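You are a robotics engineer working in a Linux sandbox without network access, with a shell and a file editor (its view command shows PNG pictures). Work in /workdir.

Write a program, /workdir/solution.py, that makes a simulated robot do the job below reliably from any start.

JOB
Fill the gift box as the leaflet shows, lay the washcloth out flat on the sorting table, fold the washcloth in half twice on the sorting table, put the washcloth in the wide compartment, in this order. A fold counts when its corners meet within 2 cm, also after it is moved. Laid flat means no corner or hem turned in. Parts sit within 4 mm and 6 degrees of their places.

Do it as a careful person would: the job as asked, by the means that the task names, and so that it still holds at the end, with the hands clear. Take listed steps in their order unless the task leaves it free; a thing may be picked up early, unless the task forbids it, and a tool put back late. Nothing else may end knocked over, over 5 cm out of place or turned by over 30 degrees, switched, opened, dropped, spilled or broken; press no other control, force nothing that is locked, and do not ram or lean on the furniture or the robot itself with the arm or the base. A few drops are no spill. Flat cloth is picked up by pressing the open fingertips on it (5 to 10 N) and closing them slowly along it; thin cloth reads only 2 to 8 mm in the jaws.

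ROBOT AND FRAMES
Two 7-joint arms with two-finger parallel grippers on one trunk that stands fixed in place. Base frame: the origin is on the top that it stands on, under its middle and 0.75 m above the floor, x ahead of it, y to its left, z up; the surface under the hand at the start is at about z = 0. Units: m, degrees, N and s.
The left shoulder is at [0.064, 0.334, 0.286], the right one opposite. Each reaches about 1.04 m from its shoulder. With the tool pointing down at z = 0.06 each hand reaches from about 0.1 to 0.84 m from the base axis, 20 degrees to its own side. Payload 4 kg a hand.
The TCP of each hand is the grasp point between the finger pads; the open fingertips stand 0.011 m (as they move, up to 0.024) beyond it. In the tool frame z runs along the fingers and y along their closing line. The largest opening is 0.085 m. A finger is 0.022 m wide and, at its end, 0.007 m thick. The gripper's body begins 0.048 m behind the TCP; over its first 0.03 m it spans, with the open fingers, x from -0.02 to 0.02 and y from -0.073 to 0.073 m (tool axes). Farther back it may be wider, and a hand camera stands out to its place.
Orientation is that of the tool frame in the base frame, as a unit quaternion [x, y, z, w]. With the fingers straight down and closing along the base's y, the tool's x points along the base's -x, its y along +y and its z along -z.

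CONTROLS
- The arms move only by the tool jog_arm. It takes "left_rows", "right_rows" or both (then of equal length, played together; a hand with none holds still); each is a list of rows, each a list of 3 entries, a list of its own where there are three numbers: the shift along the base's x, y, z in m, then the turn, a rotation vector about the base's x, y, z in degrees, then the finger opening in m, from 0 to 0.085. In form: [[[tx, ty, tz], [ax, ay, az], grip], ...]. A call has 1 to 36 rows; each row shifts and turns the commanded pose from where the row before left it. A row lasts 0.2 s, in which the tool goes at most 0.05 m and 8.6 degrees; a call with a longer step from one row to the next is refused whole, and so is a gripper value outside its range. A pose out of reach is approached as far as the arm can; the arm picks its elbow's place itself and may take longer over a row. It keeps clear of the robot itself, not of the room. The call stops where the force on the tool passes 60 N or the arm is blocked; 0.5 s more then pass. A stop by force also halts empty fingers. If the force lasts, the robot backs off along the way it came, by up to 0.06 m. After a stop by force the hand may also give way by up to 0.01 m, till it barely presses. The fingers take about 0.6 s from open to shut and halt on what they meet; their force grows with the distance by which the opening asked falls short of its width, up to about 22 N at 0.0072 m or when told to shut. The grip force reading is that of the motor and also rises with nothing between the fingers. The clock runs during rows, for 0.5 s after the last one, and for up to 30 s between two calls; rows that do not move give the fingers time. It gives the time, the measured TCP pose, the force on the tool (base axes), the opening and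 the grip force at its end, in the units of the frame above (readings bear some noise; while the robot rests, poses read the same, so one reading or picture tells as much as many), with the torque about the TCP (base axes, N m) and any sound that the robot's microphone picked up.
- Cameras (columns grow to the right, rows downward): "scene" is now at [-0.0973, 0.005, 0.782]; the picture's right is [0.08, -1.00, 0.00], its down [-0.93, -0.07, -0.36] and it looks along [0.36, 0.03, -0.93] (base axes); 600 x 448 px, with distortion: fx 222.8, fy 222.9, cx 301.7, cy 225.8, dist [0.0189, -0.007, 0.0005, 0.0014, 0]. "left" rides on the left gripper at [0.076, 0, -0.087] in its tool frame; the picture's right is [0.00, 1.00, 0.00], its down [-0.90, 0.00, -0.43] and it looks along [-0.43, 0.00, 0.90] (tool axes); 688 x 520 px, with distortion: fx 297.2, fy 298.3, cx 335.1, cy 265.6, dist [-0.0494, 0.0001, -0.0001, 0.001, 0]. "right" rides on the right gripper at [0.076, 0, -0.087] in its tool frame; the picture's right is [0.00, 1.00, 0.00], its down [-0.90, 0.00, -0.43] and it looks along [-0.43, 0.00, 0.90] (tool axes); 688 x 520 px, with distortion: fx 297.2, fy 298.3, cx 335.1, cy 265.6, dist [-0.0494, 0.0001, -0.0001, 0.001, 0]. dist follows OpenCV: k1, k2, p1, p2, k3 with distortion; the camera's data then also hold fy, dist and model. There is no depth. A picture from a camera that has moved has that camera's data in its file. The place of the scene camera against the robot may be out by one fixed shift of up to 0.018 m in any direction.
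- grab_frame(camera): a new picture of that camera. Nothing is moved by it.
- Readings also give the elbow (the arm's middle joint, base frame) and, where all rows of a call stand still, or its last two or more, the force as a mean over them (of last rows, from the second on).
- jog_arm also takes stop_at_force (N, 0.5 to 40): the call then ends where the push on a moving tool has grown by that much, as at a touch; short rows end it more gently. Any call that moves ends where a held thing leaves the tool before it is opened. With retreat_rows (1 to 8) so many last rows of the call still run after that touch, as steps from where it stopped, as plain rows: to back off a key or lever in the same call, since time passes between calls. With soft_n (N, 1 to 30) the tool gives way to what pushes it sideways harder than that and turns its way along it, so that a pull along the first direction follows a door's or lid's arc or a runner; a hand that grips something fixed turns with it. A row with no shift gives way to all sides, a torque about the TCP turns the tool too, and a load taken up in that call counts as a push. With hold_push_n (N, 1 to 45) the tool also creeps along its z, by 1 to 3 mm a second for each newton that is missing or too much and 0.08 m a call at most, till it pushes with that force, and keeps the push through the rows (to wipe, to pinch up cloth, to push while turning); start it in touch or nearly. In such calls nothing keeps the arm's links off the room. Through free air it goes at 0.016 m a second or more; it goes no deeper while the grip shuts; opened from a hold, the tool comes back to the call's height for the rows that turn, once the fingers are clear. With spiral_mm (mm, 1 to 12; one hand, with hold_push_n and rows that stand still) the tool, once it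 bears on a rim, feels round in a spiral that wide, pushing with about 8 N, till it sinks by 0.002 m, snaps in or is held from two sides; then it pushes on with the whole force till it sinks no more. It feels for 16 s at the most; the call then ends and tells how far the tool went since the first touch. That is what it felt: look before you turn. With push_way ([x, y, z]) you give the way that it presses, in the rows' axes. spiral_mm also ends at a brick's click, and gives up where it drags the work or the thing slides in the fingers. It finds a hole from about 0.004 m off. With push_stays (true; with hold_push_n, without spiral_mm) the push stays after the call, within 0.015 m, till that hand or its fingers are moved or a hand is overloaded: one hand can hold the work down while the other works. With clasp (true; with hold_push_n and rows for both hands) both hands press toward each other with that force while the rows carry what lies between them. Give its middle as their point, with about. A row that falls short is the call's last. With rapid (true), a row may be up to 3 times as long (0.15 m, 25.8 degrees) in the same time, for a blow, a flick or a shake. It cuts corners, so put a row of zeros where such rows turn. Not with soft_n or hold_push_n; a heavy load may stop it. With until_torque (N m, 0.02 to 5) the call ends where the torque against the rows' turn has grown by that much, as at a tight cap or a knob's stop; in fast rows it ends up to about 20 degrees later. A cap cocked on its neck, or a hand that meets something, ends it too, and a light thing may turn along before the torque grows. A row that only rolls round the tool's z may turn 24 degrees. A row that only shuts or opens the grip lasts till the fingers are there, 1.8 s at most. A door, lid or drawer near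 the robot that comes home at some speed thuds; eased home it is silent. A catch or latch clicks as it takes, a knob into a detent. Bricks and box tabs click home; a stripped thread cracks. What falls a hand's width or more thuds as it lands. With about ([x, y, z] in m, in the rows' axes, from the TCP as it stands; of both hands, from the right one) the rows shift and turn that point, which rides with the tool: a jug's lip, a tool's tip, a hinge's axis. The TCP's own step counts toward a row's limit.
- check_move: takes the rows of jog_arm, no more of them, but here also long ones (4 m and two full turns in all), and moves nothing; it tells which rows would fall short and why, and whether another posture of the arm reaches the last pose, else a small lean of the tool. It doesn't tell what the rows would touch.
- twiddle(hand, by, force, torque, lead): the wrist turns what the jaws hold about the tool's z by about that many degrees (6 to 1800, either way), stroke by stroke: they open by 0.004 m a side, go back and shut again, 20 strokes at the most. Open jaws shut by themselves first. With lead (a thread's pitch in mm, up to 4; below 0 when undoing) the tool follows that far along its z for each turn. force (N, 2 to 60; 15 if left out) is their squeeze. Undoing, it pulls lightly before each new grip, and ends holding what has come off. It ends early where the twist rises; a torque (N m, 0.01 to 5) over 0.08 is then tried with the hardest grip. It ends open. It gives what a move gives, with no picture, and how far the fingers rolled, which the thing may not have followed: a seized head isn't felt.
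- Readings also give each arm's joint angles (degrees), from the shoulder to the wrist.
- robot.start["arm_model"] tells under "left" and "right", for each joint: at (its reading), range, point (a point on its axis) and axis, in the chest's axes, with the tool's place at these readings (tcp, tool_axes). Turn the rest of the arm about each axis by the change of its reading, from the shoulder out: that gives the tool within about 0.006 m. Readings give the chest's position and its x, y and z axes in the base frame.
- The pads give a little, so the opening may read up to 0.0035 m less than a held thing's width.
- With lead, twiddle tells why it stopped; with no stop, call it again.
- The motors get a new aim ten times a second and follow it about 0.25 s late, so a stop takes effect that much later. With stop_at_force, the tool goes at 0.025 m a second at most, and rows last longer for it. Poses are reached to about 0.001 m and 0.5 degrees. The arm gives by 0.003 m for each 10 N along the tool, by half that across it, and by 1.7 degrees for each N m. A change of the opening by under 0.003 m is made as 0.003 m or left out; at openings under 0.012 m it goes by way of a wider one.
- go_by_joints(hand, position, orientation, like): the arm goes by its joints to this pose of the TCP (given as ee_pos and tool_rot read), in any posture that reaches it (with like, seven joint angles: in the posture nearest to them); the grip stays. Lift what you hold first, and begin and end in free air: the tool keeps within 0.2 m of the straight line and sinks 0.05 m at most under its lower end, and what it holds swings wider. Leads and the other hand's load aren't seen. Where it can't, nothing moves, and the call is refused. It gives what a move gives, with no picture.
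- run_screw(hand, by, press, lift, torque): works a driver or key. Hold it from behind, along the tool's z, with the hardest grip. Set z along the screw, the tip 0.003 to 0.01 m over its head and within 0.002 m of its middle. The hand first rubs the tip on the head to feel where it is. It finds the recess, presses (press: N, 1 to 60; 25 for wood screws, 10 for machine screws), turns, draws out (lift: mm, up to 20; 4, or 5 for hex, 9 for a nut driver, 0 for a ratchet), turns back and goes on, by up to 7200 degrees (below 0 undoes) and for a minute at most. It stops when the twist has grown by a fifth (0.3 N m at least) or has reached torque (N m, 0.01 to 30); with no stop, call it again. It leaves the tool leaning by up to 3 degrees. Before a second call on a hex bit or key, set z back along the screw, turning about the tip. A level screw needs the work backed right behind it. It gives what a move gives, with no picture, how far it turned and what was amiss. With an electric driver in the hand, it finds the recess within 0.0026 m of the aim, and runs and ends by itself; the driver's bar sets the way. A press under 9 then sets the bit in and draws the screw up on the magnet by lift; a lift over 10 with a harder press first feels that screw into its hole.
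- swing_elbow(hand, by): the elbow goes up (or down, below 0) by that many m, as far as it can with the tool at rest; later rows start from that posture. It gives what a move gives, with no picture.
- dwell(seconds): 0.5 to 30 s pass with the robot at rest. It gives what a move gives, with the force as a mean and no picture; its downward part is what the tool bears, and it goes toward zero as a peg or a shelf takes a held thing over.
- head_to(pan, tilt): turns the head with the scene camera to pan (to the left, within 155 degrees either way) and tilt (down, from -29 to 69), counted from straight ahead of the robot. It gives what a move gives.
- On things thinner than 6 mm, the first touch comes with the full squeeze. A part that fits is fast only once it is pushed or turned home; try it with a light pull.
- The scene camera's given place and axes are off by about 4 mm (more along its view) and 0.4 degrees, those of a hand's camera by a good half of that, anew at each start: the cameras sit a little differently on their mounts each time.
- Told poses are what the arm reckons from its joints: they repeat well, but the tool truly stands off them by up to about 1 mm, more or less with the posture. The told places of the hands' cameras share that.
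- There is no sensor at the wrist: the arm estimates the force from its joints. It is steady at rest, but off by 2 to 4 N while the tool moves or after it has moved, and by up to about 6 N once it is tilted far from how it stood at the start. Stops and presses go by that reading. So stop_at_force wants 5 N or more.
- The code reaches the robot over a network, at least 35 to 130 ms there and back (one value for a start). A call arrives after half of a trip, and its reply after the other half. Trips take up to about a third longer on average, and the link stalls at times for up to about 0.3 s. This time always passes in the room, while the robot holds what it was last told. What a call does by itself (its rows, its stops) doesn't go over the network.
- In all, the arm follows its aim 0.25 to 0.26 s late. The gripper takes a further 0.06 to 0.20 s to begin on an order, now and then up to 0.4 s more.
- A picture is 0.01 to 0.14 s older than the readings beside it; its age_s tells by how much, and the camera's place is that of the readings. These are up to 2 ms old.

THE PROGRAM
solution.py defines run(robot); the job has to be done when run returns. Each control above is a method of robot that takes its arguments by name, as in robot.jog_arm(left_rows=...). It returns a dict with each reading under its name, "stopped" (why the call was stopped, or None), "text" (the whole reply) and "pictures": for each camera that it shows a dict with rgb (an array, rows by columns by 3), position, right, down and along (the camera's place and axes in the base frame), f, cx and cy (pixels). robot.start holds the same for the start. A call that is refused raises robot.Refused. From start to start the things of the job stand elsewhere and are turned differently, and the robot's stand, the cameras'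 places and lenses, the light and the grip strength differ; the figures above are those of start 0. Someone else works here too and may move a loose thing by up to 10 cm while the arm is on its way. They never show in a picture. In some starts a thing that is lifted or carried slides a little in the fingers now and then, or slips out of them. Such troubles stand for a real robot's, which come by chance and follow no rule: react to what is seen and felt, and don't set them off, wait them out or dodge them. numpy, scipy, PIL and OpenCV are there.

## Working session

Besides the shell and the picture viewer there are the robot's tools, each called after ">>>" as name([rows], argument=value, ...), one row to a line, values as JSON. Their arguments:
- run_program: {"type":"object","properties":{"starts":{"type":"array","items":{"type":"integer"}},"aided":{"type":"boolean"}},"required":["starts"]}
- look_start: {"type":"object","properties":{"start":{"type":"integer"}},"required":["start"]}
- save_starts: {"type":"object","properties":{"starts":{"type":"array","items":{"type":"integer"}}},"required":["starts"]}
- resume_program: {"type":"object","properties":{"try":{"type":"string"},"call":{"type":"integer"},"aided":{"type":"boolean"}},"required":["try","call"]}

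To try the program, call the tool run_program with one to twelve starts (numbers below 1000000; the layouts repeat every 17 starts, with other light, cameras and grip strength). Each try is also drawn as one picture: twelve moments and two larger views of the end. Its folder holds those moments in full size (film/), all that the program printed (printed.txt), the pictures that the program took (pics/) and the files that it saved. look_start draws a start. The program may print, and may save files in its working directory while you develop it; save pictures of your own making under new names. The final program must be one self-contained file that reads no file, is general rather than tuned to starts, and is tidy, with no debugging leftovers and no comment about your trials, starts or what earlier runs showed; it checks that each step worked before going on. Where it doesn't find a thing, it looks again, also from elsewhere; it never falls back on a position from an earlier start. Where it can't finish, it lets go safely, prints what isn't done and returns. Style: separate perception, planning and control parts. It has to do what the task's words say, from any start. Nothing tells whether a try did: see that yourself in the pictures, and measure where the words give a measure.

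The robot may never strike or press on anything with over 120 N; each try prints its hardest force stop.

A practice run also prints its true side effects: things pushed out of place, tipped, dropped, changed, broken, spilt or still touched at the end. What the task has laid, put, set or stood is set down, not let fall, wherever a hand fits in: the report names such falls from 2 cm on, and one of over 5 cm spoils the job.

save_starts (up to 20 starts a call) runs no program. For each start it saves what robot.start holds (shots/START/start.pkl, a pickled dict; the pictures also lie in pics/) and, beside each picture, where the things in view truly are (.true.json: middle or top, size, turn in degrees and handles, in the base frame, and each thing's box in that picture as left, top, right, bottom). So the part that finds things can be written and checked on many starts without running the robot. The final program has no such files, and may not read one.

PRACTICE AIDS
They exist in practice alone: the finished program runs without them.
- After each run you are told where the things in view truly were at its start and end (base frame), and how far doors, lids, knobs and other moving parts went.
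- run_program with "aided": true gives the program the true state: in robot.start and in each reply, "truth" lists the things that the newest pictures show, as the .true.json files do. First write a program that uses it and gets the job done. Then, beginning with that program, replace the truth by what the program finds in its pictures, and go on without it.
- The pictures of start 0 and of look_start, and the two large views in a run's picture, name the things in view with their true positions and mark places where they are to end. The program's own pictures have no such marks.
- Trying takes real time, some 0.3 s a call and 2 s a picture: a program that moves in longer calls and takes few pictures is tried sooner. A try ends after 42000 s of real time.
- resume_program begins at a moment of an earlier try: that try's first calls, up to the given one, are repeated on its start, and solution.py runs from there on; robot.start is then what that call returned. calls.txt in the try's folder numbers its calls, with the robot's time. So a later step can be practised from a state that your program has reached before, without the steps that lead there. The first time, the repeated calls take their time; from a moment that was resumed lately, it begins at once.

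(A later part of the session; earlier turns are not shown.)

```bash
cd /workdir; cat src/p_cloth_job.py
```

```text
# ======================================================================================
# The job: the washcloth
# ======================================================================================

class ClothWork(Worker):

    def check_held(self, *hands):
        if not all(map(self.arms.grips_something, hands)):
            raise Failed("the cloth slipped out of the fingers")

    def survey(self, hand, target, height=0.38, z=0.004, yaws=(45, 225, 135, 90, 180, 270)):
        """The cloth's whole outline, looked for at `target` first and then elsewhere."""
        for attempt in range(4):
            pose = plan_view(self.room, hand, at_height(target, 0), height, yaws)
            outline = find_cloth(self.look_from(hand, pose), self.room, z)
            log_outline(self.arms, hand, outline) #DBG
            if outline is not None and (outline.whole or attempt > 1):
                return outline
            if outline is None:
                outline = find_cloth(self.arms.look("scene"), self.room)
            if outline is not None:
                target = outline.centre
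            height, yaws = height + 0.03, yaws[1:] + yaws[:1]
        raise Failed("the washcloth is not in sight")

    def gets_at(self, hand, pinch):
        return self.arms.can_follow({hand: [pinch.pose(pinch.opening, z) for z in (0.1, 0.0)]})

    def pinch(self, hand, pinch, corner=True, z=0.004):
        """Take the rim; a last look from close above corrects the aim at a corner."""
        above = pinch.pose(pinch.opening, pinch.height + 0.053)
        outline = find_cloth(self.look_from(hand, above), self.room, z)
        log_outline(self.arms, hand, outline) #DBG
        if outline is None or min(span(p, pinch.point) for p in outline.points) > 0.02:
            raise Failed("the cloth is no longer where it was seen")
        seen = outline.corner_near(pinch.point, 0.015) if corner else None
        return self.gather(hand, replace(pinch, point=seen.point) if seen else pinch)

    def gather(self, hand, pinch):
        """Press the open fingers on the cloth and close them along it."""
        arms = self.arms
        for slant in (0, 6):
            pinch = replace(pinch, lean=pinch.lean + unit(pinch.inward) * slant)
            arms.go(hand, pinch.pose(pinch.opening, pinch.height))
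            if not arms.probe({hand: pinch.pose(pinch.opening, -0.008)}):
                raise Failed("the fingers did not meet the table")
            z = arms.pose(hand).tip[2] #DBG
            openings = [*np.linspace(pinch.opening, 0.38 * pinch.opening, 4), 0.0, 0.0]
            arms.press(hand, [pinch.pose(opening) for opening in openings], force=8.0)
            print("  pinched", hand, "z %.4f" % z, "op", arms.opening(hand), "gf", arms.reading[hand + "_grip_force"], "lean", np.round(pinch.lean), true_gap(arms.pose(hand).tip)) #DBG
            if arms.grips_something(hand):
                return pinch
            arms.go(hand, arms.pose(hand).raised(0.015))
        raise Failed("the fingers did not catch the cloth")

    def let_go(self, *hands, opening=0.025):
        """Open the hands where they are and lift them off."""
        poses = {hand: self.arms.pose(hand).opened(opening) for hand in hands}
        with suppress(Stopped):
            self.arms.move({hand: [pose, pose, pose.raised(max(0.0, 0.1 - pose.p[2]))]
                            for hand, pose in poses.items()})

    def give_up_hold(self):
        """Lower what the hands still hold onto the table, as far as they can, and let go."""
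        paths = {}
        for hand in filter(self.arms.grips_something, HANDS):
            pose = self.arms.pose(hand)
            tip = self.spread.at(SIDE[hand] * 0.085, 0.03, 0.04)
            low = plan_pose(self.room, hand, tip, pose.yaw, grips=(0.025,))
            if low is not None and pose.p[2] > 0.08:
                low = low.opened(0.0)
                paths[hand] = [low.raised(pose.p[2] - low.p[2]), low]
        with suppress(Stopped):
            if paths:
                self.arms.move(paths, step=0.03)
        for hand in HANDS:
            self.let_go(hand)

    def first_pinch(self, outline, tried):
        """A pinch for the left hand at the most corner-like place of a crumpled cloth."""
        def promise(corner):
            return (min(corner.flaw, 2.5) - 15 * span(corner.point, outline.centre)
                    + 3 * sum(span(corner.point, point) < 0.02 for point in tried))

        places = [(corner.point, corner.inward) for corner in sorted(outline.corners, key=promise)]
        for index in range(0, len(outline.points), 15):
            middle, way = outline.line(index, -0.015, 0.015)
            places.append((middle, bearing(way) + 90))
        for point, inward in places:
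            pinch = plan_pinch(self.room, "left", point, inward, lambda pinch: 0 < pinch.yaw < 200)
            if pinch and self.gets_at("left", pinch):
                tried.append(point)
                return pinch
        raise Failed("the cloth lies where no hand gets at it")

    def outline_at(self, hand, target, height, yaws):
        pose = plan_view(self.room, hand, at_height(target, 0), height, yaws)
        outline = find_cloth(self.look_from(hand, pose), self.room)
        log_outline(self.arms, hand, outline) #DBG
        if outline is None or not outline.corners:
            raise Failed("no corner of the cloth is in sight")
        return outline

    def trail(self, pinch):
        """Hang the cloth from the left hand and draw it out; returns its outline and far end."""
        arms, way = self.arms, self.lane[1]
        self.park("right")
        self.pinch("left", pinch)
        poses = plan_trail(self.room, self.lane)
        start = arms.pose("left")
        lift = start.blend(poses[0], 0.4)
        arms.go("left", start.raised(0.04), lift.raised(0.3 - lift.p[2]), poses[0], step=0.035)
        arms.wait(0.6)
        arms.go("left", *poses[1:], step=0.03)
        self.check_held("left")
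        held = arms.pose("left").tip
        outline = self.outline_at("right", held + unit(way) * 0.28, 0.25, [way + 90, way + 270])
        end = max(outline.corners, key=lambda corner: span(corner.point, held) - 0.01 * corner.flaw)
        print(" trail length %.3f" % span(end.point, held), "held", true_gap(held), "end", true_gap(end.point), "flaw %.1f" % end.flaw) #DBG
        return outline, end

    def take_corner_and_flank(self, pinch):
        """End with a corner in the left hand and the rim near the opposite one in the right.

        What hangs lowest is always a corner, and from a corner the cloth trails longest.
        """
        for attempt in range(5):
            outline, end = self.trail(pinch)
            held = self.arms.pose("left").tip
            if span(end.point, held) > (0.3 if attempt else 0.33):
                for pinch in plan_flank_pinches(self.room, outline, end, held):
                    if self.gets_at("right", pinch):
                        return self.pinch("right", pinch, corner=False)
            self.park("right")
            self.let_go("left")
            pinch = plan_pinch(self.room, "left", end.point, end.inward,
                               lambda pinch: 0 < pinch.yaw < 200)
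            if pinch is None:
                break
        raise Failed("no corner came free")

    def draw_out_hem(self, pinch):
        """Get both ends of a hem into the hands; returns the yaws that may leave it untwisted."""
        arms, spread = self.arms, self.spread
        pinch = self.take_corner_and_flank(pinch)
        paths = plan_drape(self.room, spread, max(pinch.yaw + spread.yaw - self.lane[1], 65))
        self.lift({hand: paths[hand][:2] for hand in HANDS})
        arms.move({hand: paths[hand][2:] for hand in HANDS}, step=0.025)
        self.let_go("right")
        self.check_held("left")
        held = arms.pose("left").tip
        outline = self.outline_at("right", spread.at(0.015, 0.05), 0.22, [spread.yaw + 180])
        for corner in sorted(outline.corners, key=lambda corner: 0.015 * corner.flaw
                             - spread.to_local(corner.point)[1]):
            length = span(corner.point, held)
            print("   apex", ab(corner.point), "len %.3f ang %.0f flaw %.1f" % (length, corner.angle, corner.flaw), true_gap(corner.point)) #DBG
            if corner.flaw < 2 and 0.18 < length < CLOTH_SIDE + 0.01 and spread.to_local(corner.point)[1] > 0:
                plan = plan_hem_pinch(self.room, "right", corner, held, spread)
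                if plan:
                    self.pinch("right", plan[0])
                    return [{"left": spread.yaw + turn, "right": plan[1]} for turn in (0, 180)]
        raise Failed("no side corner landed in the open")

    def take_free_hem(self, outline):
        """Take both ends of a hem that lies open on the leaflet's side, if there is one."""
        for right, left in free_hems(outline):
            if abs(wrap(bearing(right.point - left.point) - self.spread.yaw)) > 50:
                continue
            plans = {"left": plan_hem_pinch(self.room, "left", left, right.point, self.spread),
                     "right": plan_hem_pinch(self.room, "right", right, left.point, self.spread)}
            if all(plans.values()):
                for hand, (pinch, _) in plans.items():
                    self.pinch(hand, pinch)
                squares = {hand: square for hand, (_, square) in plans.items()}
                self.lift({hand: [pose] for hand, pose in plan_stretch(self.spread, squares, SLACK_HEM).items()})
                return squares, span(left.point, right.point) - CLOTH_SIDE + HEM_IN_HAND
        return None

    def lift(self, paths):
        """Raise the cloth in both hands onto `paths` without pulling it taut on the way."""
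        ways = {}
        for hand, path in paths.items():
            part_way = self.arms.pose(hand).blend(path[0], 0.3)
            ways[hand] = [part_way.raised(0.15 - part_way.p[2])] + path
        self.arms.carry(ways, step=0.03)
        self.check_held(*HANDS)

    def feel_hem(self, choices):
        """The yaws at which the hem is longest, as a twist shortens it, and its length."""
        arms, felt = self.arms, []

        def slack(squares):
            return {hand: [pose] for hand, pose in plan_stretch(self.spread, squares, SLACK_HEM).items()}

        self.lift(slack(choices[0]))
        for squares in choices:
            arms.move(slack(squares))
            met = arms.probe(plan_stretch(self.spread, squares, HEM_IN_HAND + 0.008), 6.0, step=0.0015)
            self.check_held(*HANDS)
            felt.append((arms.tips_apart() - 0.004 * len(felt), squares))
            print(" felt %.4f" % arms.tips_apart(), squares, met) #DBG
            arms.move(slack(squares))
            if not met:
                break
        length, squares = max(felt, key=lambda pair: pair[0])
        if length < HEM_IN_HAND - 0.03:
            raise Failed("the hands do not hold the ends of one hem")
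        arms.move(slack(squares))
        return squares, length

    def lay_flat(self, squares, length):
        paths = plan_lay(self.room, self.spread, squares, min(length - 0.005, HEM_IN_HAND))
        self.arms.carry({hand: paths[hand][:2] for hand in HANDS}, step=0.025)
        self.arms.wait(0.6)
        self.arms.move({hand: paths[hand][2:] for hand in HANDS}, step=0.022)
        self.check_held(*HANDS)
        self.let_go(*HANDS)

    def make_room(self):
        self.park("right")
        self.find_leaflet()
        poses = plan_nudge(self.room)
        if poses:
            self.travel("left", poses[0])
            self.arms.go("left", poses[1], poses[1].blend(poses[0], 0.4).raised(0.03), step=0.012)
            self.find_leaflet()
        self.lane, self.spread = plan_lane(self.room), plan_spread(self.room)
        self.strip = plan_strip(self.room, self.spread)
        print("lane", ab(self.lane[0]), self.lane[1], "spread", ab(self.spread.origin), self.spread.yaw + 45) #DBG

    def flatten(self):
        """Returns the flat cloth's frame and the pinches at its far corners."""
        tried, relaid, shifted = [], False, False
        for _ in range(30):
            try:
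                self.park("right")
                outline = self.survey("left", self.spread.origin)
                print("survey t", self.arms.reading["t"], "area %.2f" % (outline.area / CLOTH_SIDE ** 2), "flat", flat_corners(outline) is not None, true_cloth()) #DBG
                if self.room.over_box(outline.centre):
                    self.fetch(outline)
                    continue
                flat = flat_corners(outline) is not None
                plan = flat and plan_far_pinches(self.room, outline, self.spread.yaw)
                if plan:
                    return plan
                shifted = flat and not shifted
                if shifted:
                    self.slide(plan_shift(self.room, outline, self.spread))
                    continue
                hem = None if relaid else self.take_free_hem(outline)
                relaid = hem is not None
                self.lay_flat(*(hem or self.feel_hem(self.draw_out_hem(self.first_pinch(outline, tried)))))
            except Failed as trouble:
                print("Flattening starts over:", trouble)
                self.give_up_hold()
        raise Failed("the washcloth did not come to lie flat")

    def corner_below(self, cameras, expected, within, flaw, z=0.004):
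        """The outline and its corner near `expected`, seen by a hand that holds the cloth up."""
        for camera in cameras:
            outline = find_cloth(self.arms.look(camera), self.room, z)
            log_outline(self.arms, camera, outline) #DBG
            corner = outline and outline.corner_near(expected, within, flaw)
            if corner:
                print("   lower", camera, ab(corner.point - expected), true_gap(corner.point)) #DBG
                return outline, corner
        raise Failed("the corner to fold onto is not in sight")

    def approach(self, landings):
        self.arms.move({hand: landing.approach(self.room, hand) for hand, landing in landings.items()},
                       step=0.02)
        self.check_held(*landings)

    def release(self, landings):
        paths = {hand: landing.release(self.room, hand) for hand, landing in landings.items()}
        print("   land", {h: (ab(p[0].tip), np.round(ab(p[0].lean)[:2]).tolist()) for h, p in paths.items()}) #DBG
        self.arms.move({hand: path[:1] for hand, path in paths.items()}, step=0.012)
        with suppress(Stopped):
            self.arms.move({hand: path[1:] for hand, path in paths.items()})

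    def fold_first(self, cloth, plans):
        """Both hands take the far hem, draw the cloth away from the robot and fold it toward it."""
        note_order(cloth) #DBG
        strip = self.strip
        for hand, (pinch, _) in plans.items():
            self.pinch(hand, pinch)
        squares = {hand: square for hand, (_, square) in plans.items()}
        self.arms.move(plan_draw_back(self.room, cloth, strip, squares), step=0.02)
        self.check_held(*HANDS)
        lower = {hand: self.corner_below((hand, OTHER[hand]), strip.at(side * CLOTH_SIDE / 2, 0),
                                         0.06, 2)[1].point for hand, side in SIDE.items()}
        self.approach(first_fold_landings(lower, strip))
        for hand in HANDS:
            with suppress(Failed):
                lower[hand] = self.corner_below((hand,), lower[hand], 0.02, 1)[1].point
        self.release(first_fold_landings(lower, strip))

    def slide(self, poses):
        """Shift the cloth over the table under the left hand's open fingers."""
        self.travel("left", poses[0].raised(0.03))
        if not self.arms.probe({"left": poses[0].raised(-0.005)}):
            raise Failed("the fingers did not meet the table")
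        self.arms.press("left", poses, force=6.0)
        self.let_go("left", opening=poses[0].grip)

    def fold_second(self):
        """The left hand takes the end near the box, draws the cloth on and folds it back."""
        for _ in range(3):
            outline = self.check_fold(self.strip.at(0, 0.065), ONE_FOLD, (0.286, 0.145))
            strip, far = far_end(outline, self.strip.yaw)
            plan = plan_second_fold(self.room, far, strip.yaw)
            if plan:
                break
            self.slide(plan_slide(self.room, strip, far))
        else:
            raise Failed("the cloth stays too near the box")
        self.pinch("left", plan[0], corner=False)
        self.arms.go("left", *plan[1], step=0.02)
        self.check_held("left")
        outline, corner = self.corner_below(("left",), strip.at(-0.036, CLOTH_SIDE / 4), 0.05, 2, ONE_FOLD)
        landings = {"left": second_fold_landing(outline.along(corner, END_FROM_FOLD + 0.0025), strip.yaw)}
        self.approach(landings)
        self.release(landings)

    def check_fold(self, target, z, most):
        """The folded cloth's outline. Corners that miss each other make it longer or wider."""
        self.park("right")
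        outline = self.survey("left", target, 0.26, z)
        _, sides = cloth_frame(outline, self.strip.yaw)
        print("  FOLD rect", np.round(sides, 4), "area %.4f" % outline.area, gaps()) #DBG
        if (sides > most).any() or outline.area < 0.73 * np.prod(most):
            raise Failed("the corners do not meet")
        return outline

    def check_corners(self, hand, outline, yaw, z):
        """Look straight down on the pad's corners and on the end of each of its folds."""
        middle, sides = cloth_frame(outline, yaw)
        pad, views = middle.moved((*(-sides / 2), z)), []
        yaws = [yaw + turn for turn in (180, 90, 270)]
        for u, v in ((-0.005, 0.012), (sides[0], 0.03), (0.035, sides[1])):
            views.append(self.look_at(hand, pad.at(u, v), 0.165, yaws))
            yaws = [self.arms.pose(hand).yaw]
        gap = corner_gap(views, pad, sides)
        C = pad.to_local(true_corners())[DBG.get("order") or [0, 1, 2, 3]] * 1e3; pickle.dump((pad.origin, pad.yaw, sides, C, hand), open("g%03d.pkl" % DBG["n"], "wb")) #DBG
        print("  GAP", hand, "%.0f true %.0f" % (gap * 1e3, np.linalg.norm((C[:, None] - C)[..., :2], axis=2).max()), (DBG["gap"] * 1e3).round(1), "u", C[:, 0].round(), "v", C[:, 1].round()) #DBG
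        with suppress(Failed): hand == "left" and self.look_at(hand, pad.at(-0.04, 0.012), 0.165, yaws) #DBG
        return #DBG
        if gap > CORNER_GAP:
            raise Failed("the corners do not meet")

    def view_compartment(self):
        box = self.room.box
        view = self.look_at("right", box.at(0, WIDE_MIDDLE), 0.25, [box.yaw + turn for turn in (90, 180, 270)])
        self.follow_box(view)
        return view

    def pad_in_box(self):
        """The pad's outline in the wide compartment; one that is not square has come apart."""
        box = self.room.box
        outline = find_cloth(self.view_compartment(), self.room, BOX_FLOOR + 0.014)
        log_outline(self.arms, "right", outline) #DBG
        if outline is None or not self.room.over_box(outline.centre):
            raise Failed("the cloth is not in the wide compartment")
        sides = cloth_frame(outline, box.yaw)[1]
        print("  INBOX", gaps(), np.round(self.room.box.to_local(true_corners()).mean(0), 3).tolist(), np.round(corner_stack(outline, self.room.box), 3), np.round(sides, 3), "area %.4f" % outline.area) #DBG
        if sides.min() < 0.122 or sides.max() > 0.163:
            raise Failed("the folds have come apart")
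        return outline

    def stow(self, outline):
        arms = self.arms
        self.park("left")
        self.view_compartment()
        pinch, poses, release = plan_stow(self.room, *cloth_frame(outline, self.strip.yaw + 90))
        self.pinch("right", pinch, corner=False, z=TWO_FOLDS)
        arms.go("right", *poses[:3], step=0.02)
        self.check_held("right")
        arms.go("right", *poses[3:6], step=0.02)
        arms.go("right", *poses[6:], step=0.012)
        self.check_held("right")
        arms.go("right", *release)

    def tuck(self):
        """The walls bring the corners together again that have drawn apart on the way."""
        stack = corner_stack(self.pad_in_box(), self.room.box)
        (above, down, home, off), pat = plan_tuck(self.room, stack)
        self.travel("right", above)
        self.arms.go("right", down, step=0.012)
        self.arms.go("right", home, home, step=0.006)
        self.arms.go("right", off, step=0.012)
        self.arms.go("right", pat[0], *pat, step=0.012)
        self.check_corners("right", self.pad_in_box(), self.room.box.yaw - 90, BOX_FLOOR + TWO_FOLDS - 0.002)

    def fetch(self, outline):
        """Take a cloth that has not come to lie as it should out of the box again."""
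        pinch, poses = plan_fetch(self.room, outline.centre, self.spread)
        self.park("left")
        self.travel("right", pinch.pose(pinch.opening, 0.1))
        self.gather("right", pinch)
        self.arms.go("right", *poses, step=0.03)
        self.let_go("right")

    def pack(self):
        self.make_room()
        for _ in range(6):
            cloth, plans = self.flatten()
            try:
                self.fold_first(cloth, plans)
                self.fold_second()
                outline = self.check_fold(self.strip.at(0.035, 0.065), TWO_FOLDS, (0.15, 0.145))
                self.check_corners("left", outline, self.strip.yaw, TWO_FOLDS)
                self.stow(outline)
                return self.tuck()
            except Failed as trouble:
                print("Folding starts over:", trouble)
                self.give_up_hold()
        raise Failed("the washcloth is not folded and packed")
```

```bash
cd /workdir; cat src/a_head.py src/c_control.py src/n_worker.py src/z_main.py
```

```text
"""Fill the gift box as its leaflet shows, then flatten, fold and pack the washcloth.

Parts: geometry, control (Arms), perception (views, box, parts, leaflet, cloth), planning
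(Room and the plan_* functions) and the job itself. Units are metres, degrees and newtons.
"""
import copy
import itertools
import math
from contextlib import suppress
from dataclasses import dataclass, replace
from functools import cached_property, lru_cache

import cv2
import numpy as np
from scipy import ndimage
from scipy.optimize import least_squares, linear_sum_assignment
from scipy.spatial.transform import Rotation

HANDS = ("left", "right")
OTHER = {"left": "right", "right": "left"}

# The robot's own build.
SHOULDER = {"left": np.array([0.06, 0.33, 0.286]), "right": np.array([0.06, -0.33, 0.286])}
UPPER_ARM, FOREARM, WRIST_TO_TCP = 0.4208, 0.3143, 0.3095
POST_RADIUS = 0.046
WIDE_OPEN = 0.085
CAMERA_OFFSET, CAMERA_HEIGHT = 0.076, 0.087

# The things of the job.
BOX_HALF = np.array([0.089, 0.1425])
BOX_FLOOR, BOX_RIM, BOX_WALL = 0.010, 0.056, 0.003
DIVIDER, WIDE_MIDDLE, NARROW_MIDDLE = -0.034, 0.0535, -0.0875
BOARD_TOP = 0.006
LONG_STRIP, SHORT_STRIP, STRIP_HEIGHT, STRIP_THICKNESS = 0.170, 0.102, 0.04, 0.003
HOLDER_FLOOR, SLOT_OFFSET = 0.008, 0.029
JAR_RADIUS, JAR_HEIGHT, LID_RADIUS = 0.0225, 0.067, 0.0185
LEAFLET_HALF_WIDTH, LEAFLET_DEPTH, LEAFLET_RIDGE, LEAFLET_HEIGHT = 0.21, 0.193, 0.157, 0.265
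CLOTH_SIDE = 0.264


class Failed(Exception):
    """A step did not work out; the text says which."""


# ======================================================================================
# Control
# ======================================================================================

class Stopped(Failed):
    """A move ended before its goal."""


class Arms:
    """Moves the hands through poses and keeps the latest readings."""

    ROWS_PER_CALL = 36
    TURN_PER_ROW = 8.0
    ARRIVED = 0.02
    THINNEST = 0.0013

    def __init__(self, robot):
        self.robot = robot
        self.reading = robot.start
        self.mount = {camera: np.zeros(6) for camera in (*HANDS, "scene")}
        self.cast = {camera: np.ones(3) for camera in (*HANDS, "scene")}
        self.grip = {hand: min(self.opening(hand), WIDE_OPEN) for hand in HANDS}
        self.yaw = dict.fromkeys(HANDS, 0.0)
        self.yaw = {hand: wound(hand, self.pose(hand)).yaw for hand in HANDS}
        self.aim = {hand: self.pose(hand) for hand in HANDS}

    def pose(self, hand):
        rot = Rotation.from_quat(self.reading[hand + "_tool_rot"]).as_matrix()
        return Pose.from_rotation(self.reading[hand + "_ee_pos"], rot, self.yaw[hand],
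                                  self.grip[hand])

    def commanded(self, hand):
        """Where the next rows start: the last aim, unless the hand is plainly somewhere else."""
        aim, now = self.aim[hand], self.pose(hand)
        near = math.dist(aim.p, now.p) < 0.0012 and np.linalg.norm(turn_between(aim, now)) < 0.7
        return aim.opened(now.grip) if near else now

    def opening(self, hand):
        return self.reading[hand + "_opening"]

    def force(self, hand):
        return np.array(self.reading[hand + "_ft_force"])

    def grips_something(self, hand):
        return self.grip[hand] == 0 and self.opening(hand) > self.THINNEST

    def tips_apart(self):
        return np.linalg.norm(self.pose("left").tip - self.pose("right").tip)

    def _call(self, control, **arguments):
        try:
            return getattr(self.robot, control)(**arguments)
        except self.robot.Refused as refusal:
            raise Failed(f"{control} was refused: {refusal}") from refusal

    def look(self, camera):
        reply = self._call("grab_frame", camera=camera)
        log_picture(self, camera, reply) #DBG
        view = View(reply["pictures"][camera], self.cast[camera], self.reading.get(camera + "_opening"))
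        return view.remounted(self.mount[camera])

    def wait(self, seconds):
        self.reading = self._call("dwell", seconds=seconds)

    def _steps(self, paths, step):
        """Cut the hands' paths, played leg by leg together, into poses one row apart."""
        steps = {hand: [self.commanded(hand)] for hand in paths}
        for leg in zip(*paths.values()):
            starts = [poses[-1] for poses in steps.values()]
            count = max(math.ceil(max(
                np.linalg.norm(b.p - a.p) / step, 1e-6,
                math.hypot(abs(b.yaw - a.yaw) + 0.1 * np.linalg.norm(np.subtract(b.lean, a.lean)),
                           np.linalg.norm(np.subtract(b.lean, a.lean))) / self.TURN_PER_ROW))
                for a, b in zip(starts, leg))
            for poses, a, b in zip(steps.values(), starts, leg):
                poses += [a.blend(b, (k + 1) / count) for k in range(count)]
        return steps

    @staticmethod
    def _rows(poses):
        return [[(b.p - a.p).tolist(), turn_between(a, b).tolist(), float(b.grip)]
                for a, b in zip(poses, poses[1:])]

    def _play(self, steps, **options):
        """One call. Returns why it ended early, or None."""
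        rows = {hand + "_rows": self._rows(poses) for hand, poses in steps.items()}
        self.reading = self._call("jog_arm", **rows, **options)
        trouble = self.reading["stopped"]
        for hand, poses in steps.items():
            now = self.pose(hand)
            nearest = min(poses[::-1], key=lambda q: np.linalg.norm(q.p - now.p)
                          + 0.002 * abs(wrap(q.yaw - now.yaw)))
            self.yaw[hand] = nearest.yaw
            self.aim[hand] = self.pose(hand) if trouble else poses[-1]
            self.grip[hand] = nearest.grip if trouble else poses[-1].grip
            slack = 0.3 if "out of reach" in self.reading["text"] else 1.0
            if not trouble and (np.linalg.norm(poses[-1].p - now.p) > self.ARRIVED * slack
                                or np.linalg.norm(turn_between(now, poses[-1])) > 12 * slack):
                trouble = f"the {hand} arm fell short"
        log_jog(self, steps, trouble) #DBG
        return trouble

    def move(self, paths, step=0.045, **options):
        """Follow `paths` ({hand: [poses]}) at `step` metres a row; raises Stopped."""
        steps = self._steps(paths, step)
        for first in range(0, len(next(iter(steps.values()))) - 1, self.ROWS_PER_CALL):
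            trouble = self._play({hand: poses[first:first + self.ROWS_PER_CALL + 1]
                                  for hand, poses in steps.items()}, **options)
            if trouble:
                raise Stopped(trouble)

    def carry(self, paths, step):
        """Like move; arms that get in each other's way make for the goal again with raised elbows."""
        for hand in paths:
            self.raise_elbow(hand)
        try:
            self.move(paths, step)
        except Stopped:
            if self.reading["stopped"]:
                raise
            for hand in paths:
                self.raise_elbow(hand)
            self.move({hand: path[-1:] for hand, path in paths.items()}, step)

    def go(self, hand, *poses, step=0.045, **options):
        self.move({hand: list(poses)}, step, **options)

    def probe(self, goals, force=5.0, step=0.02):
        """Creep toward `goals` ({hand: pose}); True if a hand met resistance on the way."""
        return self._feel({hand: [goal] for hand, goal in goals.items()}, force, step)

    def creep(self, hand, poses, force, step=0.02):
        """Like probe, for one hand along several poses."""
        return self._feel({hand: poses}, force, step)

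    def _feel(self, paths, force, step):
        try:
            self.move(paths, step, stop_at_force=force)
        except Stopped:
            if not self.reading["stopped"]:
                raise
            return True
        return False

    def trim(self, hand):
        """Make up for what the hand lags behind its aim, sideways and in yaw."""
        aim, now = self.commanded(hand), self.pose(hand)
        self.go(hand, replace(aim, p=aim.p + at_height(aim.p - now.p, 0), yaw=2 * aim.yaw - now.yaw))
        self.aim[hand] = aim
        print("   trim", np.round(ab((aim.p - now.p) * 1e3), 1), "%.2f" % (aim.yaw - now.yaw), "->", np.round(ab((aim.p - self.pose(hand).p) * 1e3), 1), "%.2f" % (aim.yaw - self.pose(hand).yaw)) #DBG

    def press(self, hand, poses, force):
        """Play `poses`, one to a row, while the hand bears on what is under it."""
        now = self.pose(hand)
        poses = [pose.shifted(now.p - poses[0].p) for pose in poses]
        rows = [[(b.tip - a.tip).tolist(), [0.0, 0.0, 0.0], float(b.grip)]
                for a, b in zip(poses[:1] * 2 + poses, poses[:1] + poses)]
        self.reading = self._call("jog_arm", **{hand + "_rows": rows}, hold_push_n=force)
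        self.grip[hand] = poses[-1].grip

    def raise_elbow(self, hand):
        """The elbow drifts over many moves, which would run the shoulder into its stop."""
        drift = math.dist(self.reading[hand + "_elbow"], highest_elbow(hand, self.pose(hand)))
        if drift > 0.08:
            before = self.reading[hand + "_joint angles"] #DBG
            self.reading = self._call("swing_elbow", hand=hand, by=0.3)
            print("   elbow", hand, "%.3f -> %.3f" % (drift, math.dist(self.reading[hand + "_elbow"], highest_elbow(hand, self.pose(hand)))), before, self.reading[hand + "_joint angles"], ab(self.pose(hand).p)) #DBG

    def unwind(self, hand, pose):
        """Go to `pose` by the joints if the arm has rolled over; only for hands in free air."""
        there = math.dist(self.pose(hand).p, pose.p) < self.ARRIVED
        if there and abs(self.reading[hand + "_joint angles"][2]) < 45:
            return
        sign, way = (1 if hand == "right" else -1), wrist_bearing(hand, pose)
        print("   unwind", hand, self.reading[hand + "_joint angles"]) #DBG
        self.reading = self._call("go_by_joints", hand=hand, position=pose.p.tolist(),
                                  orientation=Rotation.from_matrix(pose.rot).as_quat().tolist(),
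                                  like=[sign * way, 18, 0, 93, 0, 71, sign * (pose.yaw - way - 180)])
        print("   ->", self.reading[hand + "_joint angles"]) #DBG
        self.yaw[hand] = pose.yaw
        self.aim[hand] = self.pose(hand)

    def set_grip(self, hand, opening):
        self.go(hand, self.commanded(hand).opened(opening))

    def can_follow(self, paths):
        """Ask the robot whether the paths are in reach and clear of its own body."""
        steps = self._steps(paths, 0.045)
        count = len(next(iter(steps.values()))) - 1
        picks = np.unique(np.linspace(0, count, min(count, 24) + 1).round().astype(int))
        rows = {hand + "_rows": self._rows([poses[k] for k in picks])
                for hand, poses in steps.items()}
        text = self._call("check_move", **rows)["text"]
        if "every row is in reach" not in text: print("   check:", text[:260]) #DBG
        return "every row is in reach" in text


# ======================================================================================
# The job: getting to know the table
# ======================================================================================

class Worker:
    """What the steps of the job share: the arms, the room and the ways between places."""

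    def __init__(self, arms, room):
        self.arms, self.room = arms, room

    def travel(self, hand, goal, step=0.045):
        """An arm that falls short gets a second go with its elbow raised."""
        with suppress(Stopped):
            return self.arms.go(hand, *plan_route(self.room, self.arms.pose(hand), goal), step=step)
        self.arms.raise_elbow(hand)
        self.arms.go(hand, *plan_route(self.room, self.arms.pose(hand), goal), step=step)

    def park(self, hand):
        arms = self.arms
        if span(arms.pose(hand).p, PARKED[hand].p) < 0.02:
            return
        try:
            self.travel(hand, PARKED[hand])
        except Stopped:
            if self.room.clearance(arms.pose(hand)) < 0.1 or arms.pose(hand).p[2] < 0.2:
                raise
        arms.raise_elbow(hand)
        arms.unwind(hand, PARKED[hand])

    def look_from(self, hand, pose):
        self.travel(hand, pose)
        return self.arms.look(hand)

    def look_at(self, hand, target, height, yaws):
        """A picture of `target`; the fingers open to clear the view unless they hold something."""
        pose = plan_view(self.room, hand, np.asarray(target), height, yaws)
        return self.look_from(hand, pose.opened(0.0) if self.arms.grips_something(hand) else pose)

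    def follow_box(self, view):
        """Measure the box again in a picture of the right hand: it stands on a loose board."""
        old = self.room.box
        fit = fit_box([view], old, least=18)
        print("  box", fit and (np.round((fit.frame.origin - old.origin) * 1e3, 1), "%.2f" % (fit.frame.yaw - old.yaw), fit.pieces)) #DBG
        if fit is None:
            target = old.at(0, 0, BOX_RIM)
            fit = spot_box(self.look_at("right", target, 0.35, [self.arms.pose("right").yaw]), target)
            if fit is None:
                raise Failed("the box is not in sight")
        self.room.move_box(fit.frame)

    def let_down(self):
        """Set down whatever the hands still hold right where they are, and raise them."""
        for hand in HANDS:
            with suppress(Failed):
                pose = self.arms.pose(hand)
                if self.arms.grips_something(hand):
                    self.arms.probe({hand: pose.raised(-pose.tip[2])})
                    self.arms.set_grip(hand, min(self.arms.opening(hand) + 0.015, WIDE_OPEN))
                pose = self.arms.pose(hand)
                self.arms.go(hand, pose.raised(max(0.0, 0.2 - pose.p[2])))

    def find_leaflet(self):
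        """Look from high above, ahead of the robot first and then to the sides."""
        for x, y in ((0.3, -0.13), (0.3, 0.05), (0.4, -0.25), (0.2, -0.1), (0.45, 0.1)):
            view = self.look_at("left", (x, y, 0), 0.5, (225, 180, 270))
            fit = spot_leaflet(view, (x, y))
            if fit:
                self.room.leaflet = fit.frame
                return
        raise Failed("the leaflet is not in sight")


class Survey(Worker):

    def rise(self):
        """Nothing is known of the table yet, so the hands first go straight up."""
        poses = {hand: self.arms.pose(hand) for hand in HANDS}
        with suppress(Stopped):
            self.arms.move({hand: [pose.raised(max(0.0, 0.36 - pose.p[2]))]
                            for hand, pose in poses.items()})

    def find_box(self):
        """Measure the box; its rim and floor also tell how the right camera sits and tints."""
        for x, y in ((0.38, -0.5), (0.3, -0.35), (0.5, -0.35), (0.25, -0.6), (0.5, -0.6)):
            overview = self.look_at("right", (x, y, 0), 0.45, (45, 90, 135))
            fit = spot_box(overview, (x, y))
            if fit:
                self.room.box = box = fit.frame
                views = [self.look_at("right", box.at(0.02, -0.05, BOX_RIM), height, [box.yaw + turn])
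                         for height, turn in ((0.2, 90), (0.17, 180), (0.2, 270))]
                fit = fit_box([overview] + views, box, mount_free=True)
            if fit:
                self.room.box, self.arms.mount["right"] = fit.frame, fit.mount
                self.arms.cast["right"] = white_of(views[0], fit.frame)
                print("box", ab(fit.frame.origin), fit.frame.yaw, fit.agreement, fit.mount) #DBG
                return
        raise Failed("the gift box is not in sight")

    def adjust_left_camera(self):
        box = self.room.box
        view = self.look_at("left", box.at(0, 0.03, BOX_RIM), 0.24, [box.yaw + 180, box.yaw + 270])
        fit = fit_box([view], box, NO_PLAY, mount_free=True)
        if fit:
            self.arms.mount["left"] = fit.mount
        self.arms.cast["left"] = white_of(view, box)

    def read_leaflet(self):
        for u, height in ((0.1, 0.27), (0.13, 0.23), (-0.1, 0.27), (0.0, 0.33)):
            leaflet = self.room.leaflet
            view = self.look_at("left", leaflet.at(u, 0, 0.04), height, [leaflet.yaw + 270])
            rows = read_plan(view, leaflet)
            if rows:
                return rows
            self.find_leaflet()
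        raise Failed("the leaflet's plan could not be read")

    def explore(self, look_at_parts):
        """Find everything on the table; returns the rows of jars that the leaflet shows."""
        for tries_left in (2, 1, 0):
            try:
                self.rise()
                self.find_leaflet()
                self.park("left")
                self.find_box()
                look_at_parts()
                self.adjust_left_camera()
                return self.read_leaflet()
            except Failed as trouble:
                if not tries_left:
                    raise
                print("Looking around once more:", trouble)


# ======================================================================================
# The whole job
# ======================================================================================

def run(robot):
    arms, room = Arms(robot), Room()
    survey, box, cloth = Survey(arms, room), BoxWork(arms, room), ClothWork(arms, room)
    left_to_do = ["fill the gift box", "lay the washcloth flat, fold it twice and put it in the box"]
    try:
        box.fill(plan_parts(survey.explore(box.look_around)))
        del left_to_do[0]
        print("BOX DONE", arms.reading["t"]) #DBG
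        cloth.pack()
        print("Done: the box is filled and the folded washcloth lies in its wide compartment.")
    except Exception as trouble:
        import traceback; print(traceback.format_exc()[-900:]) #DBG
        print(f"Not done: {'; '.join(left_to_do)} ({trouble}).")
    survey.let_down()
    print("end", arms.reading["t"]) #DBG
```

```bash
cd /workdir; cat src/k_box_plan.py src/f_parts.py
```

```text
# ======================================================================================
# Planning: the parts of the gift box
# ======================================================================================

CARRY_HEIGHT = 0.094

# Shifts along and across the hand's plane that are tried in turn where a part does not go in.
STRIP_OFFSETS = ((0, 0), (0, 0))
JAR_OFFSETS = ((0, 0), (0.004, 0), (-0.004, 0), (0, 0.003), (0, -0.003))


@dataclass
class Part:
    """A strip (with a length) or a jar (with a colour), and its place in the box's frame."""
    name: str
    place: tuple
    length: float = 0.0
    colour: str = ""

    @property
    def height(self):
        return JAR_HEIGHT if self.colour else STRIP_HEIGHT

    @property
    def width(self):
        return 2 * LID_RADIUS if self.colour else STRIP_THICKNESS

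    def goal(self, box):
        """The frame on its top when it is in its place."""
        u, v, turn = self.place
        return Frame(box.at(u, v, BOX_FLOOR + self.height), box.yaw + turn)


def plan_parts(rows):
    """The parts in the order of the leaflet; `rows` are the colours that it shows."""
    inner = BOX_HALF - BOX_WALL
    u, v = (inner[0] + SLOT_OFFSET) / 2, (inner[1] + NARROW_MIDDLE) / 2 + 0.0007
    return ([Part("long strip", (0, NARROW_MIDDLE, 0), LONG_STRIP)]
            + [Part("short strip", (side * SLOT_OFFSET, NARROW_MIDDLE, 90), SHORT_STRIP)
               for side in (-1, 1)]
            + [Part(colour + " jar", (column * u, NARROW_MIDDLE + side * v, 0), colour=colour)
               for row, side in zip(rows, (1, -1)) for colour, column in zip(row, (-1, 0, 1))])


@dataclass
class Grasp:
    """The right hand on a part: fingertips `along` its u and `depth` under its top, leant along u.

    The fingers come onto the part `wide` open.
    """
    along: float
    depth: float
    lean: float
    width: float
    wide: float = WIDE_OPEN

    def pose(self, frame, opening=0.0):
        local = Pose.from_tip((self.along, 0, -self.depth), 0.0, unit(0) * self.lean, self.width)
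        return wound("right", Pose.from_rotation(frame.to_base(local.p), frame.axes.T @ local.rot,
                                                 0.0, opening))

    def as_taken(self, frame, pose):
        """The grasp that a hand at `pose` has on the part at `frame`."""
        tip, way = frame.to_local(pose.opened(self.width).tip), frame.axes @ pose.rot[:, 2]
        return replace(self, along=tip[0], depth=-tip[2], lean=math.degrees(math.atan2(way[0], -way[2])))

    @property
    def loose(self):
        """The opening with which the fingers let go of the part."""
        return max(0.013, self.width + 0.005)


def grasp_room(room, grasp, frame, opening):
    """Room around the hand on its way down onto `frame`; negative where it does not reach."""
    poses = [grasp.pose(frame, opening).raised(by) for by in (0, 0.03, 0.09)]
    if not all(in_reach("right", pose) for pose in poses):
        return -1.0
    return room.clearance(*poses, inside=True)


def plan_grasp(room, part, seen, goal):
    """A grasp that fits at both ends, with the part's frames there turned to suit it."""
    turns = range(0, 360, 15 if part.colour else 180)
    alongs = (0.0,) if part.length != SHORT_STRIP else (-0.032, -0.026, -0.02, 0.02, 0.026, 0.032)
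    options = []
    for lean, along, turn in itertools.product(range(-40, 41, 4), alongs, turns):
        depth = (0.024 if part.length == LONG_STRIP else 0.016) - 0.011 * abs(math.sin(math.radians(lean)))
        grasp, end = Grasp(along, depth, lean, part.width), goal.moved((0, 0, 0), turn)
        clear = grasp_room(room, grasp, end, grasp.loose)
        if clear > 0.001:
            options.append((abs(lean) + 300 * abs(along) - 2500 * min(clear, 0.008), grasp, end))
    options.sort(key=lambda option: option[0])
    for wide, (_, grasp, end) in itertools.product((0.01 + 1.2 * part.width, 0.007 + part.width), options[:60]):
        grasp = replace(grasp, wide=max(wide, grasp.loose))
        starts = [(min(grasp_room(room, grasp, start, grasp.wide), 0.012), start)
                  for start in (replace(seen, yaw=(end if part.colour else seen).yaw + turn)
                                for turn in turns)]
        clear, start = max(starts, key=lambda pair: pair[0] - 1e-5 * abs(
            grasp.pose(pair[1]).yaw - grasp.pose(end).yaw))
        if clear > 0.003:
            print("  grasp", part.name, grasp, "yaws %.0f %.0f" % (grasp.pose(start).yaw, grasp.pose(end).yaw), "room %.4f %.4f" % (clear, grasp_room(room, grasp, end, grasp.loose))) #DBG
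            return grasp, start, end
    raise Failed(f"no room to take the {part.name}")


def plan_carry(grasp, part, start, end):
    """Poses that lift the part, turn it upright and bring it over its place."""
    top = CARRY_HEIGHT + part.height
    first, last = grasp.pose(start), grasp.pose(end)
    turn = last.yaw - first.yaw
    over = [grasp.pose(Frame(at_height((1 - share) * start.origin + share * end.origin, top),
                             start.yaw + turned * turn))
            for share, turned in ((0.0, 0.0), (0.25, 0.5), (0.5, 1.0), (1.0, 1.0))]
    return [first.raised(0.02)] + over


def plan_entry(grasp, part, end):
    """Poses that bring the part's foot under the rim, and poses that go on from there.

    A strip has hardly any room at its ends. The long one dips in askew and is turned straight
    between the walls; of a short one, one end is laid against its wall before the other follows.
    """
    rise = BOX_RIM - BOX_FLOOR
    if part.colour:
        return [grasp.pose(end).raised(rise + 0.004)], []
    if part.length == LONG_STRIP:
        poses = [grasp.pose(end.moved((0, 0, rise + z), turn)) for z, turn in ((0.004, 18), (-0.007, 18), (-0.007, 0))]
        return poses[:2], poses[2:]
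    corner, pitch = np.array([-part.length / 2, 0, -part.height]), -math.degrees(0.008 / part.length)
    marks = [(0.003, 0.004, pitch), (0.003, -0.004, pitch), (-0.0008, -0.004, pitch),
             (-0.0008, -0.004, 0), (0.0, -0.0045, 0)]
    poses = [grasp.pose(end.moved(corner + [along, 0, rise + z], 0, pitch).moved(-corner))
             for along, z, pitch in marks]
    return poses[:2], poses[2:]


def plan_rightings(room, lid):
    """Ways to stand up the jar that lies at `lid`: the grasp, the poses and the jar's new frame.

    The hand leans one way to take it and the other way to set it down. Where it cannot lean
    enough, it first lays the jar down across the arm's reach.
    """
    box, spots = room.box, [room.box.at(u, v) for u in (0.22, 0.27, 0.17) for v in (-0.05, -0.1)]
    spots = [spot for spot in spots if room.distance(spot + UP * 0.04) > 0.06]
    standing = [Frame(spot + UP * (BOARD_TOP + JAR_HEIGHT), yaw)
                for spot in spots for yaw in range(0, 360, 30)]
    lying = [Frame(spot + UP * (BOARD_TOP + JAR_RADIUS), box.yaw + turn, 90 * unit(box.yaw - 90))
             .moved((0, 0, JAR_HEIGHT / 2)) for spot in spots for turn in (90, 270)]
    for (ends, lean), side in itertools.product(
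            ((standing, 45), (standing, 55), (standing, 65), (lying, 75), (lying, 90)), (1, -1)):
        grasp = Grasp(side * 0.007, 0.04, side * lean, 2 * JAR_RADIUS, 0.06)
        start = replace(lid, yaw=bearing(lid.lean) + 90 - 90 * side)
        if grasp_room(room, grasp, start, grasp.wide) < 0.001:
            continue
        first = grasp.pose(start)
        for end in sorted(ends, key=lambda end: abs(grasp.pose(end).yaw - first.yaw)):
            last = grasp.pose(end)
            turning = [first.raised(0.11).blend(last.raised(0.11), share) for share in np.linspace(0, 1, 6)]
            if (last.rot[2, 2] < -0.3 and grasp_room(room, grasp, end, grasp.wide) > 0.001
                    and all(in_reach("right", pose) for pose in turning) and room.clearance(*turning) > 0.02):
                yield grasp, [first, *turning, last.raised(0.006), last], end


def plan_aside(pose, box, side):
    """From above a strip, a step toward the box's middle (1) or away from it (-1) to see its face."""
    across = unit(pose.yaw + 90)
    return pose.shifted(across * math.copysign(0.035, side * across @ (box.origin - pose.p)))


def plan_hover(room, lid, yaws):
    """An open hand above a jar, which its camera then sees at a slant."""
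    for yaw in yaws:
        pose = plan_pose(room, "right", lid + UP * 0.075, yaw, grips=(WIDE_OPEN,), most=10)
        if pose:
            return pose
    return plan_view(room, "right", lid, 0.18, yaws)


# ======================================================================================
# Perception: jars, strips and the leaflet's plan
# ======================================================================================

# Hue, its tolerance and the least saturation of each jar, under white light.
COLOURS = {"orange": (25, 12, 0.66), "yellow": (49, 11, 0.55), "green": (137, 30, 0.25),
           "blue": (217, 16, 0.36), "purple": (259, 23, 0.22), "pink": (329, 24, 0.2)}
ROUND = np.array([unit(angle) for angle in range(0, 361, 15)])
LID_BORDER = Edges([(LID_RADIUS * a, LID_RADIUS * b, -unit(bearing(a + b)))
                    for a, b in zip(ROUND, ROUND[1:])])
JAR_HULL = np.concatenate([radius * ROUND[1:] - UP * depth for radius, depth in (
    (LID_RADIUS, 0), (JAR_RADIUS, 0.02), (JAR_RADIUS, 0.028), (JAR_RADIUS, JAR_HEIGHT))])


def white_of(view, box):
    """The colour in which this camera shows the white floor of the empty box."""
    floor = Grid(box, (-0.05, 0.05), (0.02, 0.1), 0.005).points(BOX_FLOOR)
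    colour = np.median(view.sample(view.rgb, floor).reshape(-1, 3), axis=0)
    return colour / colour.mean()


def colour_mask(hsv, colour, floor=0.05):
    hue, tolerance, saturation = COLOURS[colour]
    return ((abs(wrap(hsv[..., 0] - hue)) < tolerance) & (hsv[..., 1] > saturation)
            & (hsv[..., 2] > floor))


def patches(mask, least):
    """Contours of the patches in `mask` that have at least so many pixels."""
    mask = cv2.morphologyEx(mask.astype(np.uint8), cv2.MORPH_OPEN, np.ones((3, 3)))
    contours = cv2.findContours(mask, cv2.RETR_EXTERNAL, cv2.CHAIN_APPROX_NONE)[0]
    return [contour[:, 0] for contour in contours if cv2.contourArea(contour) >= least]


def spot_jars(view, colour):
    """Rough places of the patches that have a jar's colour and size, the likeliest first."""
    found = []
    for pixels in patches(colour_mask(view.hsv, colour), 60):
        if view.rays(pixels)[:, 2].max() < -0.2:
            rim = view.on_level(pixels, 0.06)
            area = cv2.contourArea(rim[:, :2].astype(np.float32))
            if 0.0006 < area < 0.0045:
                found.append((abs(area - 0.002), rim.mean(0)))
    return [place for _, place in sorted(found, key=lambda pair: pair[0])]


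def outline_jar(views, colour, place, lying=False):
    """The frame on the lid of the jar near `place`, by its coloured silhouette; or None.

    The lid and the shoulder have to fill the silhouette; label and shadow may hide the rest.
    A `lying` one is tried pointing all ways.
    """
    ways, reaches = ROUND[1:, :2].T, []
    for view in views:
        near = [pixels for pixels in patches(colour_mask(view.hsv, colour), 30)
                if span(view.on_level(pixels.mean(0), 0.05)[0], place) < 0.06]
        if not near:
            return None
        reaches.append((np.concatenate(near) @ ways).max(0) + 0.8)

    def frame(state):
        return Frame(state[:3], 0.0, at_height(state[3:], 0) * 1000).moved((0, 0, JAR_HEIGHT / 2))

    def misses(state):
        models = [view.project(frame(state).to_base(JAR_HULL)) @ ways for view in views]
        return np.concatenate([np.clip(reach, model[:-len(ways.T)].max(0), model.max(0)) - reach
                               for model, reach in zip(models, reaches)])

    def fit(centre, lean):
        state = guess = np.r_[centre, lean[:2] / 1000]
        for slack in (4, 1):
            state = least_squares(lambda s: np.r_[misses(s), (s - guess)[2:] / [0.004, 0.015, 0.015]],
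                                  state, loss="cauchy", f_scale=slack, x_scale=0.01).x
        return (abs(misses(state)) < 1.5).mean(), frame(state)

    if lying:
        centre = views[0].on_level(2 * ways @ reaches[0] / len(ways.T), BOARD_TOP + JAR_RADIUS)[0]
        share, lid = max((fit(centre, 90 * unit(way)) for way in range(0, 360, 60)),
                         key=lambda pair: pair[0])
        DBG["share"] = share #DBG
        return lid if share > 0.8 and abs(lid.tilt - 90) < 25 else None
    share, lid = fit(at_height(place, 0.038), np.zeros(3))
    return lid if share > 0.6 else None


def fit_lid(views, colour, lid, play=(0.01, 0.01, 0.005, 0, 15, 15), least=18):
    """The frame on the jar's lid near `lid`, by the lid's rim and the jar's flanks; or None."""
    if lid is None or not all(lid_shows(view, colour, lid) for view in views):
        return None
    sights = []
    for view in views:
        unlike = view.log_rgb - np.median(view.sample(view.log_rgb, lid.to_base(0.01 * ROUND)), axis=0)
        ways = bearing(lid.to_local(view.position)) + np.r_[-108:-60:12, 60:108:12]
        flanks = Edges([(JAR_RADIUS * unit(way) - UP * 0.021, JAR_RADIUS * unit(way + 12) - UP * 0.021,
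                         -unit(way + 6)) for way in ways])
        sights += [(view, -np.sqrt(np.linalg.norm(unlike, axis=2) + 0.3), LID_BORDER),
                   (view, -np.sqrt(2 * unlike.std(2) + 0.3), flanks)]
    fit = fit_edges(sights, lid, (0.004, 0.002, 0.001), 0.02, play)
    DBG["lid_fit"] = fit #DBG
    return fit.frame if fit.pieces > least * len(views) else None


def lid_shows(view, colour, lid):
    coloured = colour_mask(view.hsv, colour) & view.past_fingers
    return view.sample(coloured, lid.to_base(0.012 * ROUND)).mean() > 0.9


def strip_borders(length, seen_from):
    """Top and ends of the strip's face on its +v (1) or -v (-1) side."""
    u, v = length / 2, seen_from * STRIP_THICKNESS / 2
    return Edges([((0.004 - u, v, 0), (u - 0.004, v, 0), -UP)]
                 + [((side * u, v, -0.036), (side * u, v, -0.002), -side * unit(0))
                    for side in (-1, 1)], piece=0.008)


def fit_strip(view, length, strip):
    """The strip near `strip`, with the share of its silhouette that shows as the agreement."""
    edges = strip_borders(length, np.sign(strip.to_local(view.position)[1]))
    fit = fit_edges([(view, view.brown - 0.2 * view.log_rgb[..., 1], edges)], strip,
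                    (0.005, 0.002, 0.001), 0.015)
    return replace(fit, agreement=fit.pieces / len(edges.points))


def spot_strip(view, length, centre, reach, box, least):
    """The frame on top of a strip that stands outside the narrow compartment, or None.

    Brown faces are tried in turn; `least` is the share of its silhouette that has to show.
    """
    u, heights = length / 2, (0.022, 0.032, 0.042)
    marks = np.array([(x, 0, z, 1) for x in np.linspace(0.004 - u, u - 0.004, 12) for z in heights]
                     + [(x, 0, 0.058, -1.5) for x in np.linspace(-u, u, 12)]
                     + [(side * (u + 0.006), 0, z, -3) for side in (-1, 1) for z in heights])
    brown, fits = (view.brown - 0.12) * view.past_fingers, []

    def leave_out(frame, *sides):
        corners = view.project(frame.to_base(list(itertools.product(*sides))))
        cv2.fillConvexPoly(brown, cv2.convexHull(corners.astype(np.int32)), 0.0)

    leave_out(box, (-BOX_HALF[0], BOX_HALF[0]), (-BOX_HALF[1], DIVIDER), (0, BOX_RIM))
    while len(fits) < 5 and not any(fit.agreement > 0.85 for fit in fits):
        frame = search(view, brown, marks, centre, reach, range(-90, 90, 3), 0.002)
        frame.origin[2] = HOLDER_FLOOR + STRIP_HEIGHT
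        fits.append(fit_strip(view, length, frame))
        leave_out(frame, (-u, u), (-0.003, 0.003), (-STRIP_HEIGHT, 0))
    best = max(fits, key=lambda fit: fit.agreement)
    DBG["strip_fit"] = best #DBG
    return best.frame if best.agreement > least else None


def strip_stands(view, length, strip):
    """Whether, seen at a slant, the card's brown ends where the top of `strip` is."""
    side, along = np.sign(strip.to_local(view.position)[1]), np.linspace(-0.45, 0.45, 25) * length
    face, behind = (strip.to_base([(u, side * v, z) for u in along]) for v, z in ((0.002, -0.004), (-0.005, 0)))
    seen = view.sample(view.past_fingers, face) > 0.99
    DBG["stands"] = (seen.sum(), seen.any() and np.median((view.sample(view.brown, face) - view.sample(view.brown, behind))[seen])) #DBG
    return seen.any() and np.median((view.sample(view.brown, face) - view.sample(view.brown, behind))[seen]) > 0.04


def jar_stands(view, colour, lid):
    """Whether the jar's lid shows within the tolerance of `lid`."""
    found = fit_lid([view], colour, lid, (0.01, 0.01, 0, 0, 0, 0), least=10)
    DBG["stands"] = found and np.round(lid.to_local(found.origin) * 1e3, 1) #DBG
    return found is not None and span(found.origin, lid.origin) < 0.0033


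def read_plan(view, leaflet):
    """The colours in the leaflet's view from above: the row at the divider, then the outer one."""
    cell = 0.001
    u, up = np.meshgrid(np.arange(-LEAFLET_HALF_WIDTH, LEAFLET_HALF_WIDTH, cell),
                        np.arange(0, 0.15, cell))
    face = leaflet.to_base(u[..., None] * unit(0) + up[..., None] * FACE_UP)
    hsv = view.sample(view.hsv, face) * view.sample(view.past_fingers, face)[..., None]
    hsv[..., 0] = view.at_pixels(view.hsv[..., 0], view.project(face).round())
    hsv[..., 1] *= 1.25
    discs = {}
    for colour in COLOURS:
        circles = [(cv2.minEnclosingCircle(pixels), cv2.contourArea(pixels))
                   for pixels in patches(colour_mask(hsv, colour), 60)]
        discs[colour] = [np.array(centre) for (centre, radius), area in circles
                         if area > 0.6 * math.pi * radius ** 2]
    for centres in itertools.product(*discs.values()):
        order = sorted(zip(discs, centres), key=lambda pair: -pair[1][1])
        rows = [sorted(row, key=lambda pair: pair[1][0]) for row in (order[:3], order[3:])]
        places = np.array([[centre for _, centre in row] for row in rows])
        if max(np.ptp(places[..., 0], axis=0).max(), np.ptp(places[..., 1], axis=1).max()) < 5:
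            return [[colour for colour, _ in row] for row in rows]
    return None
```

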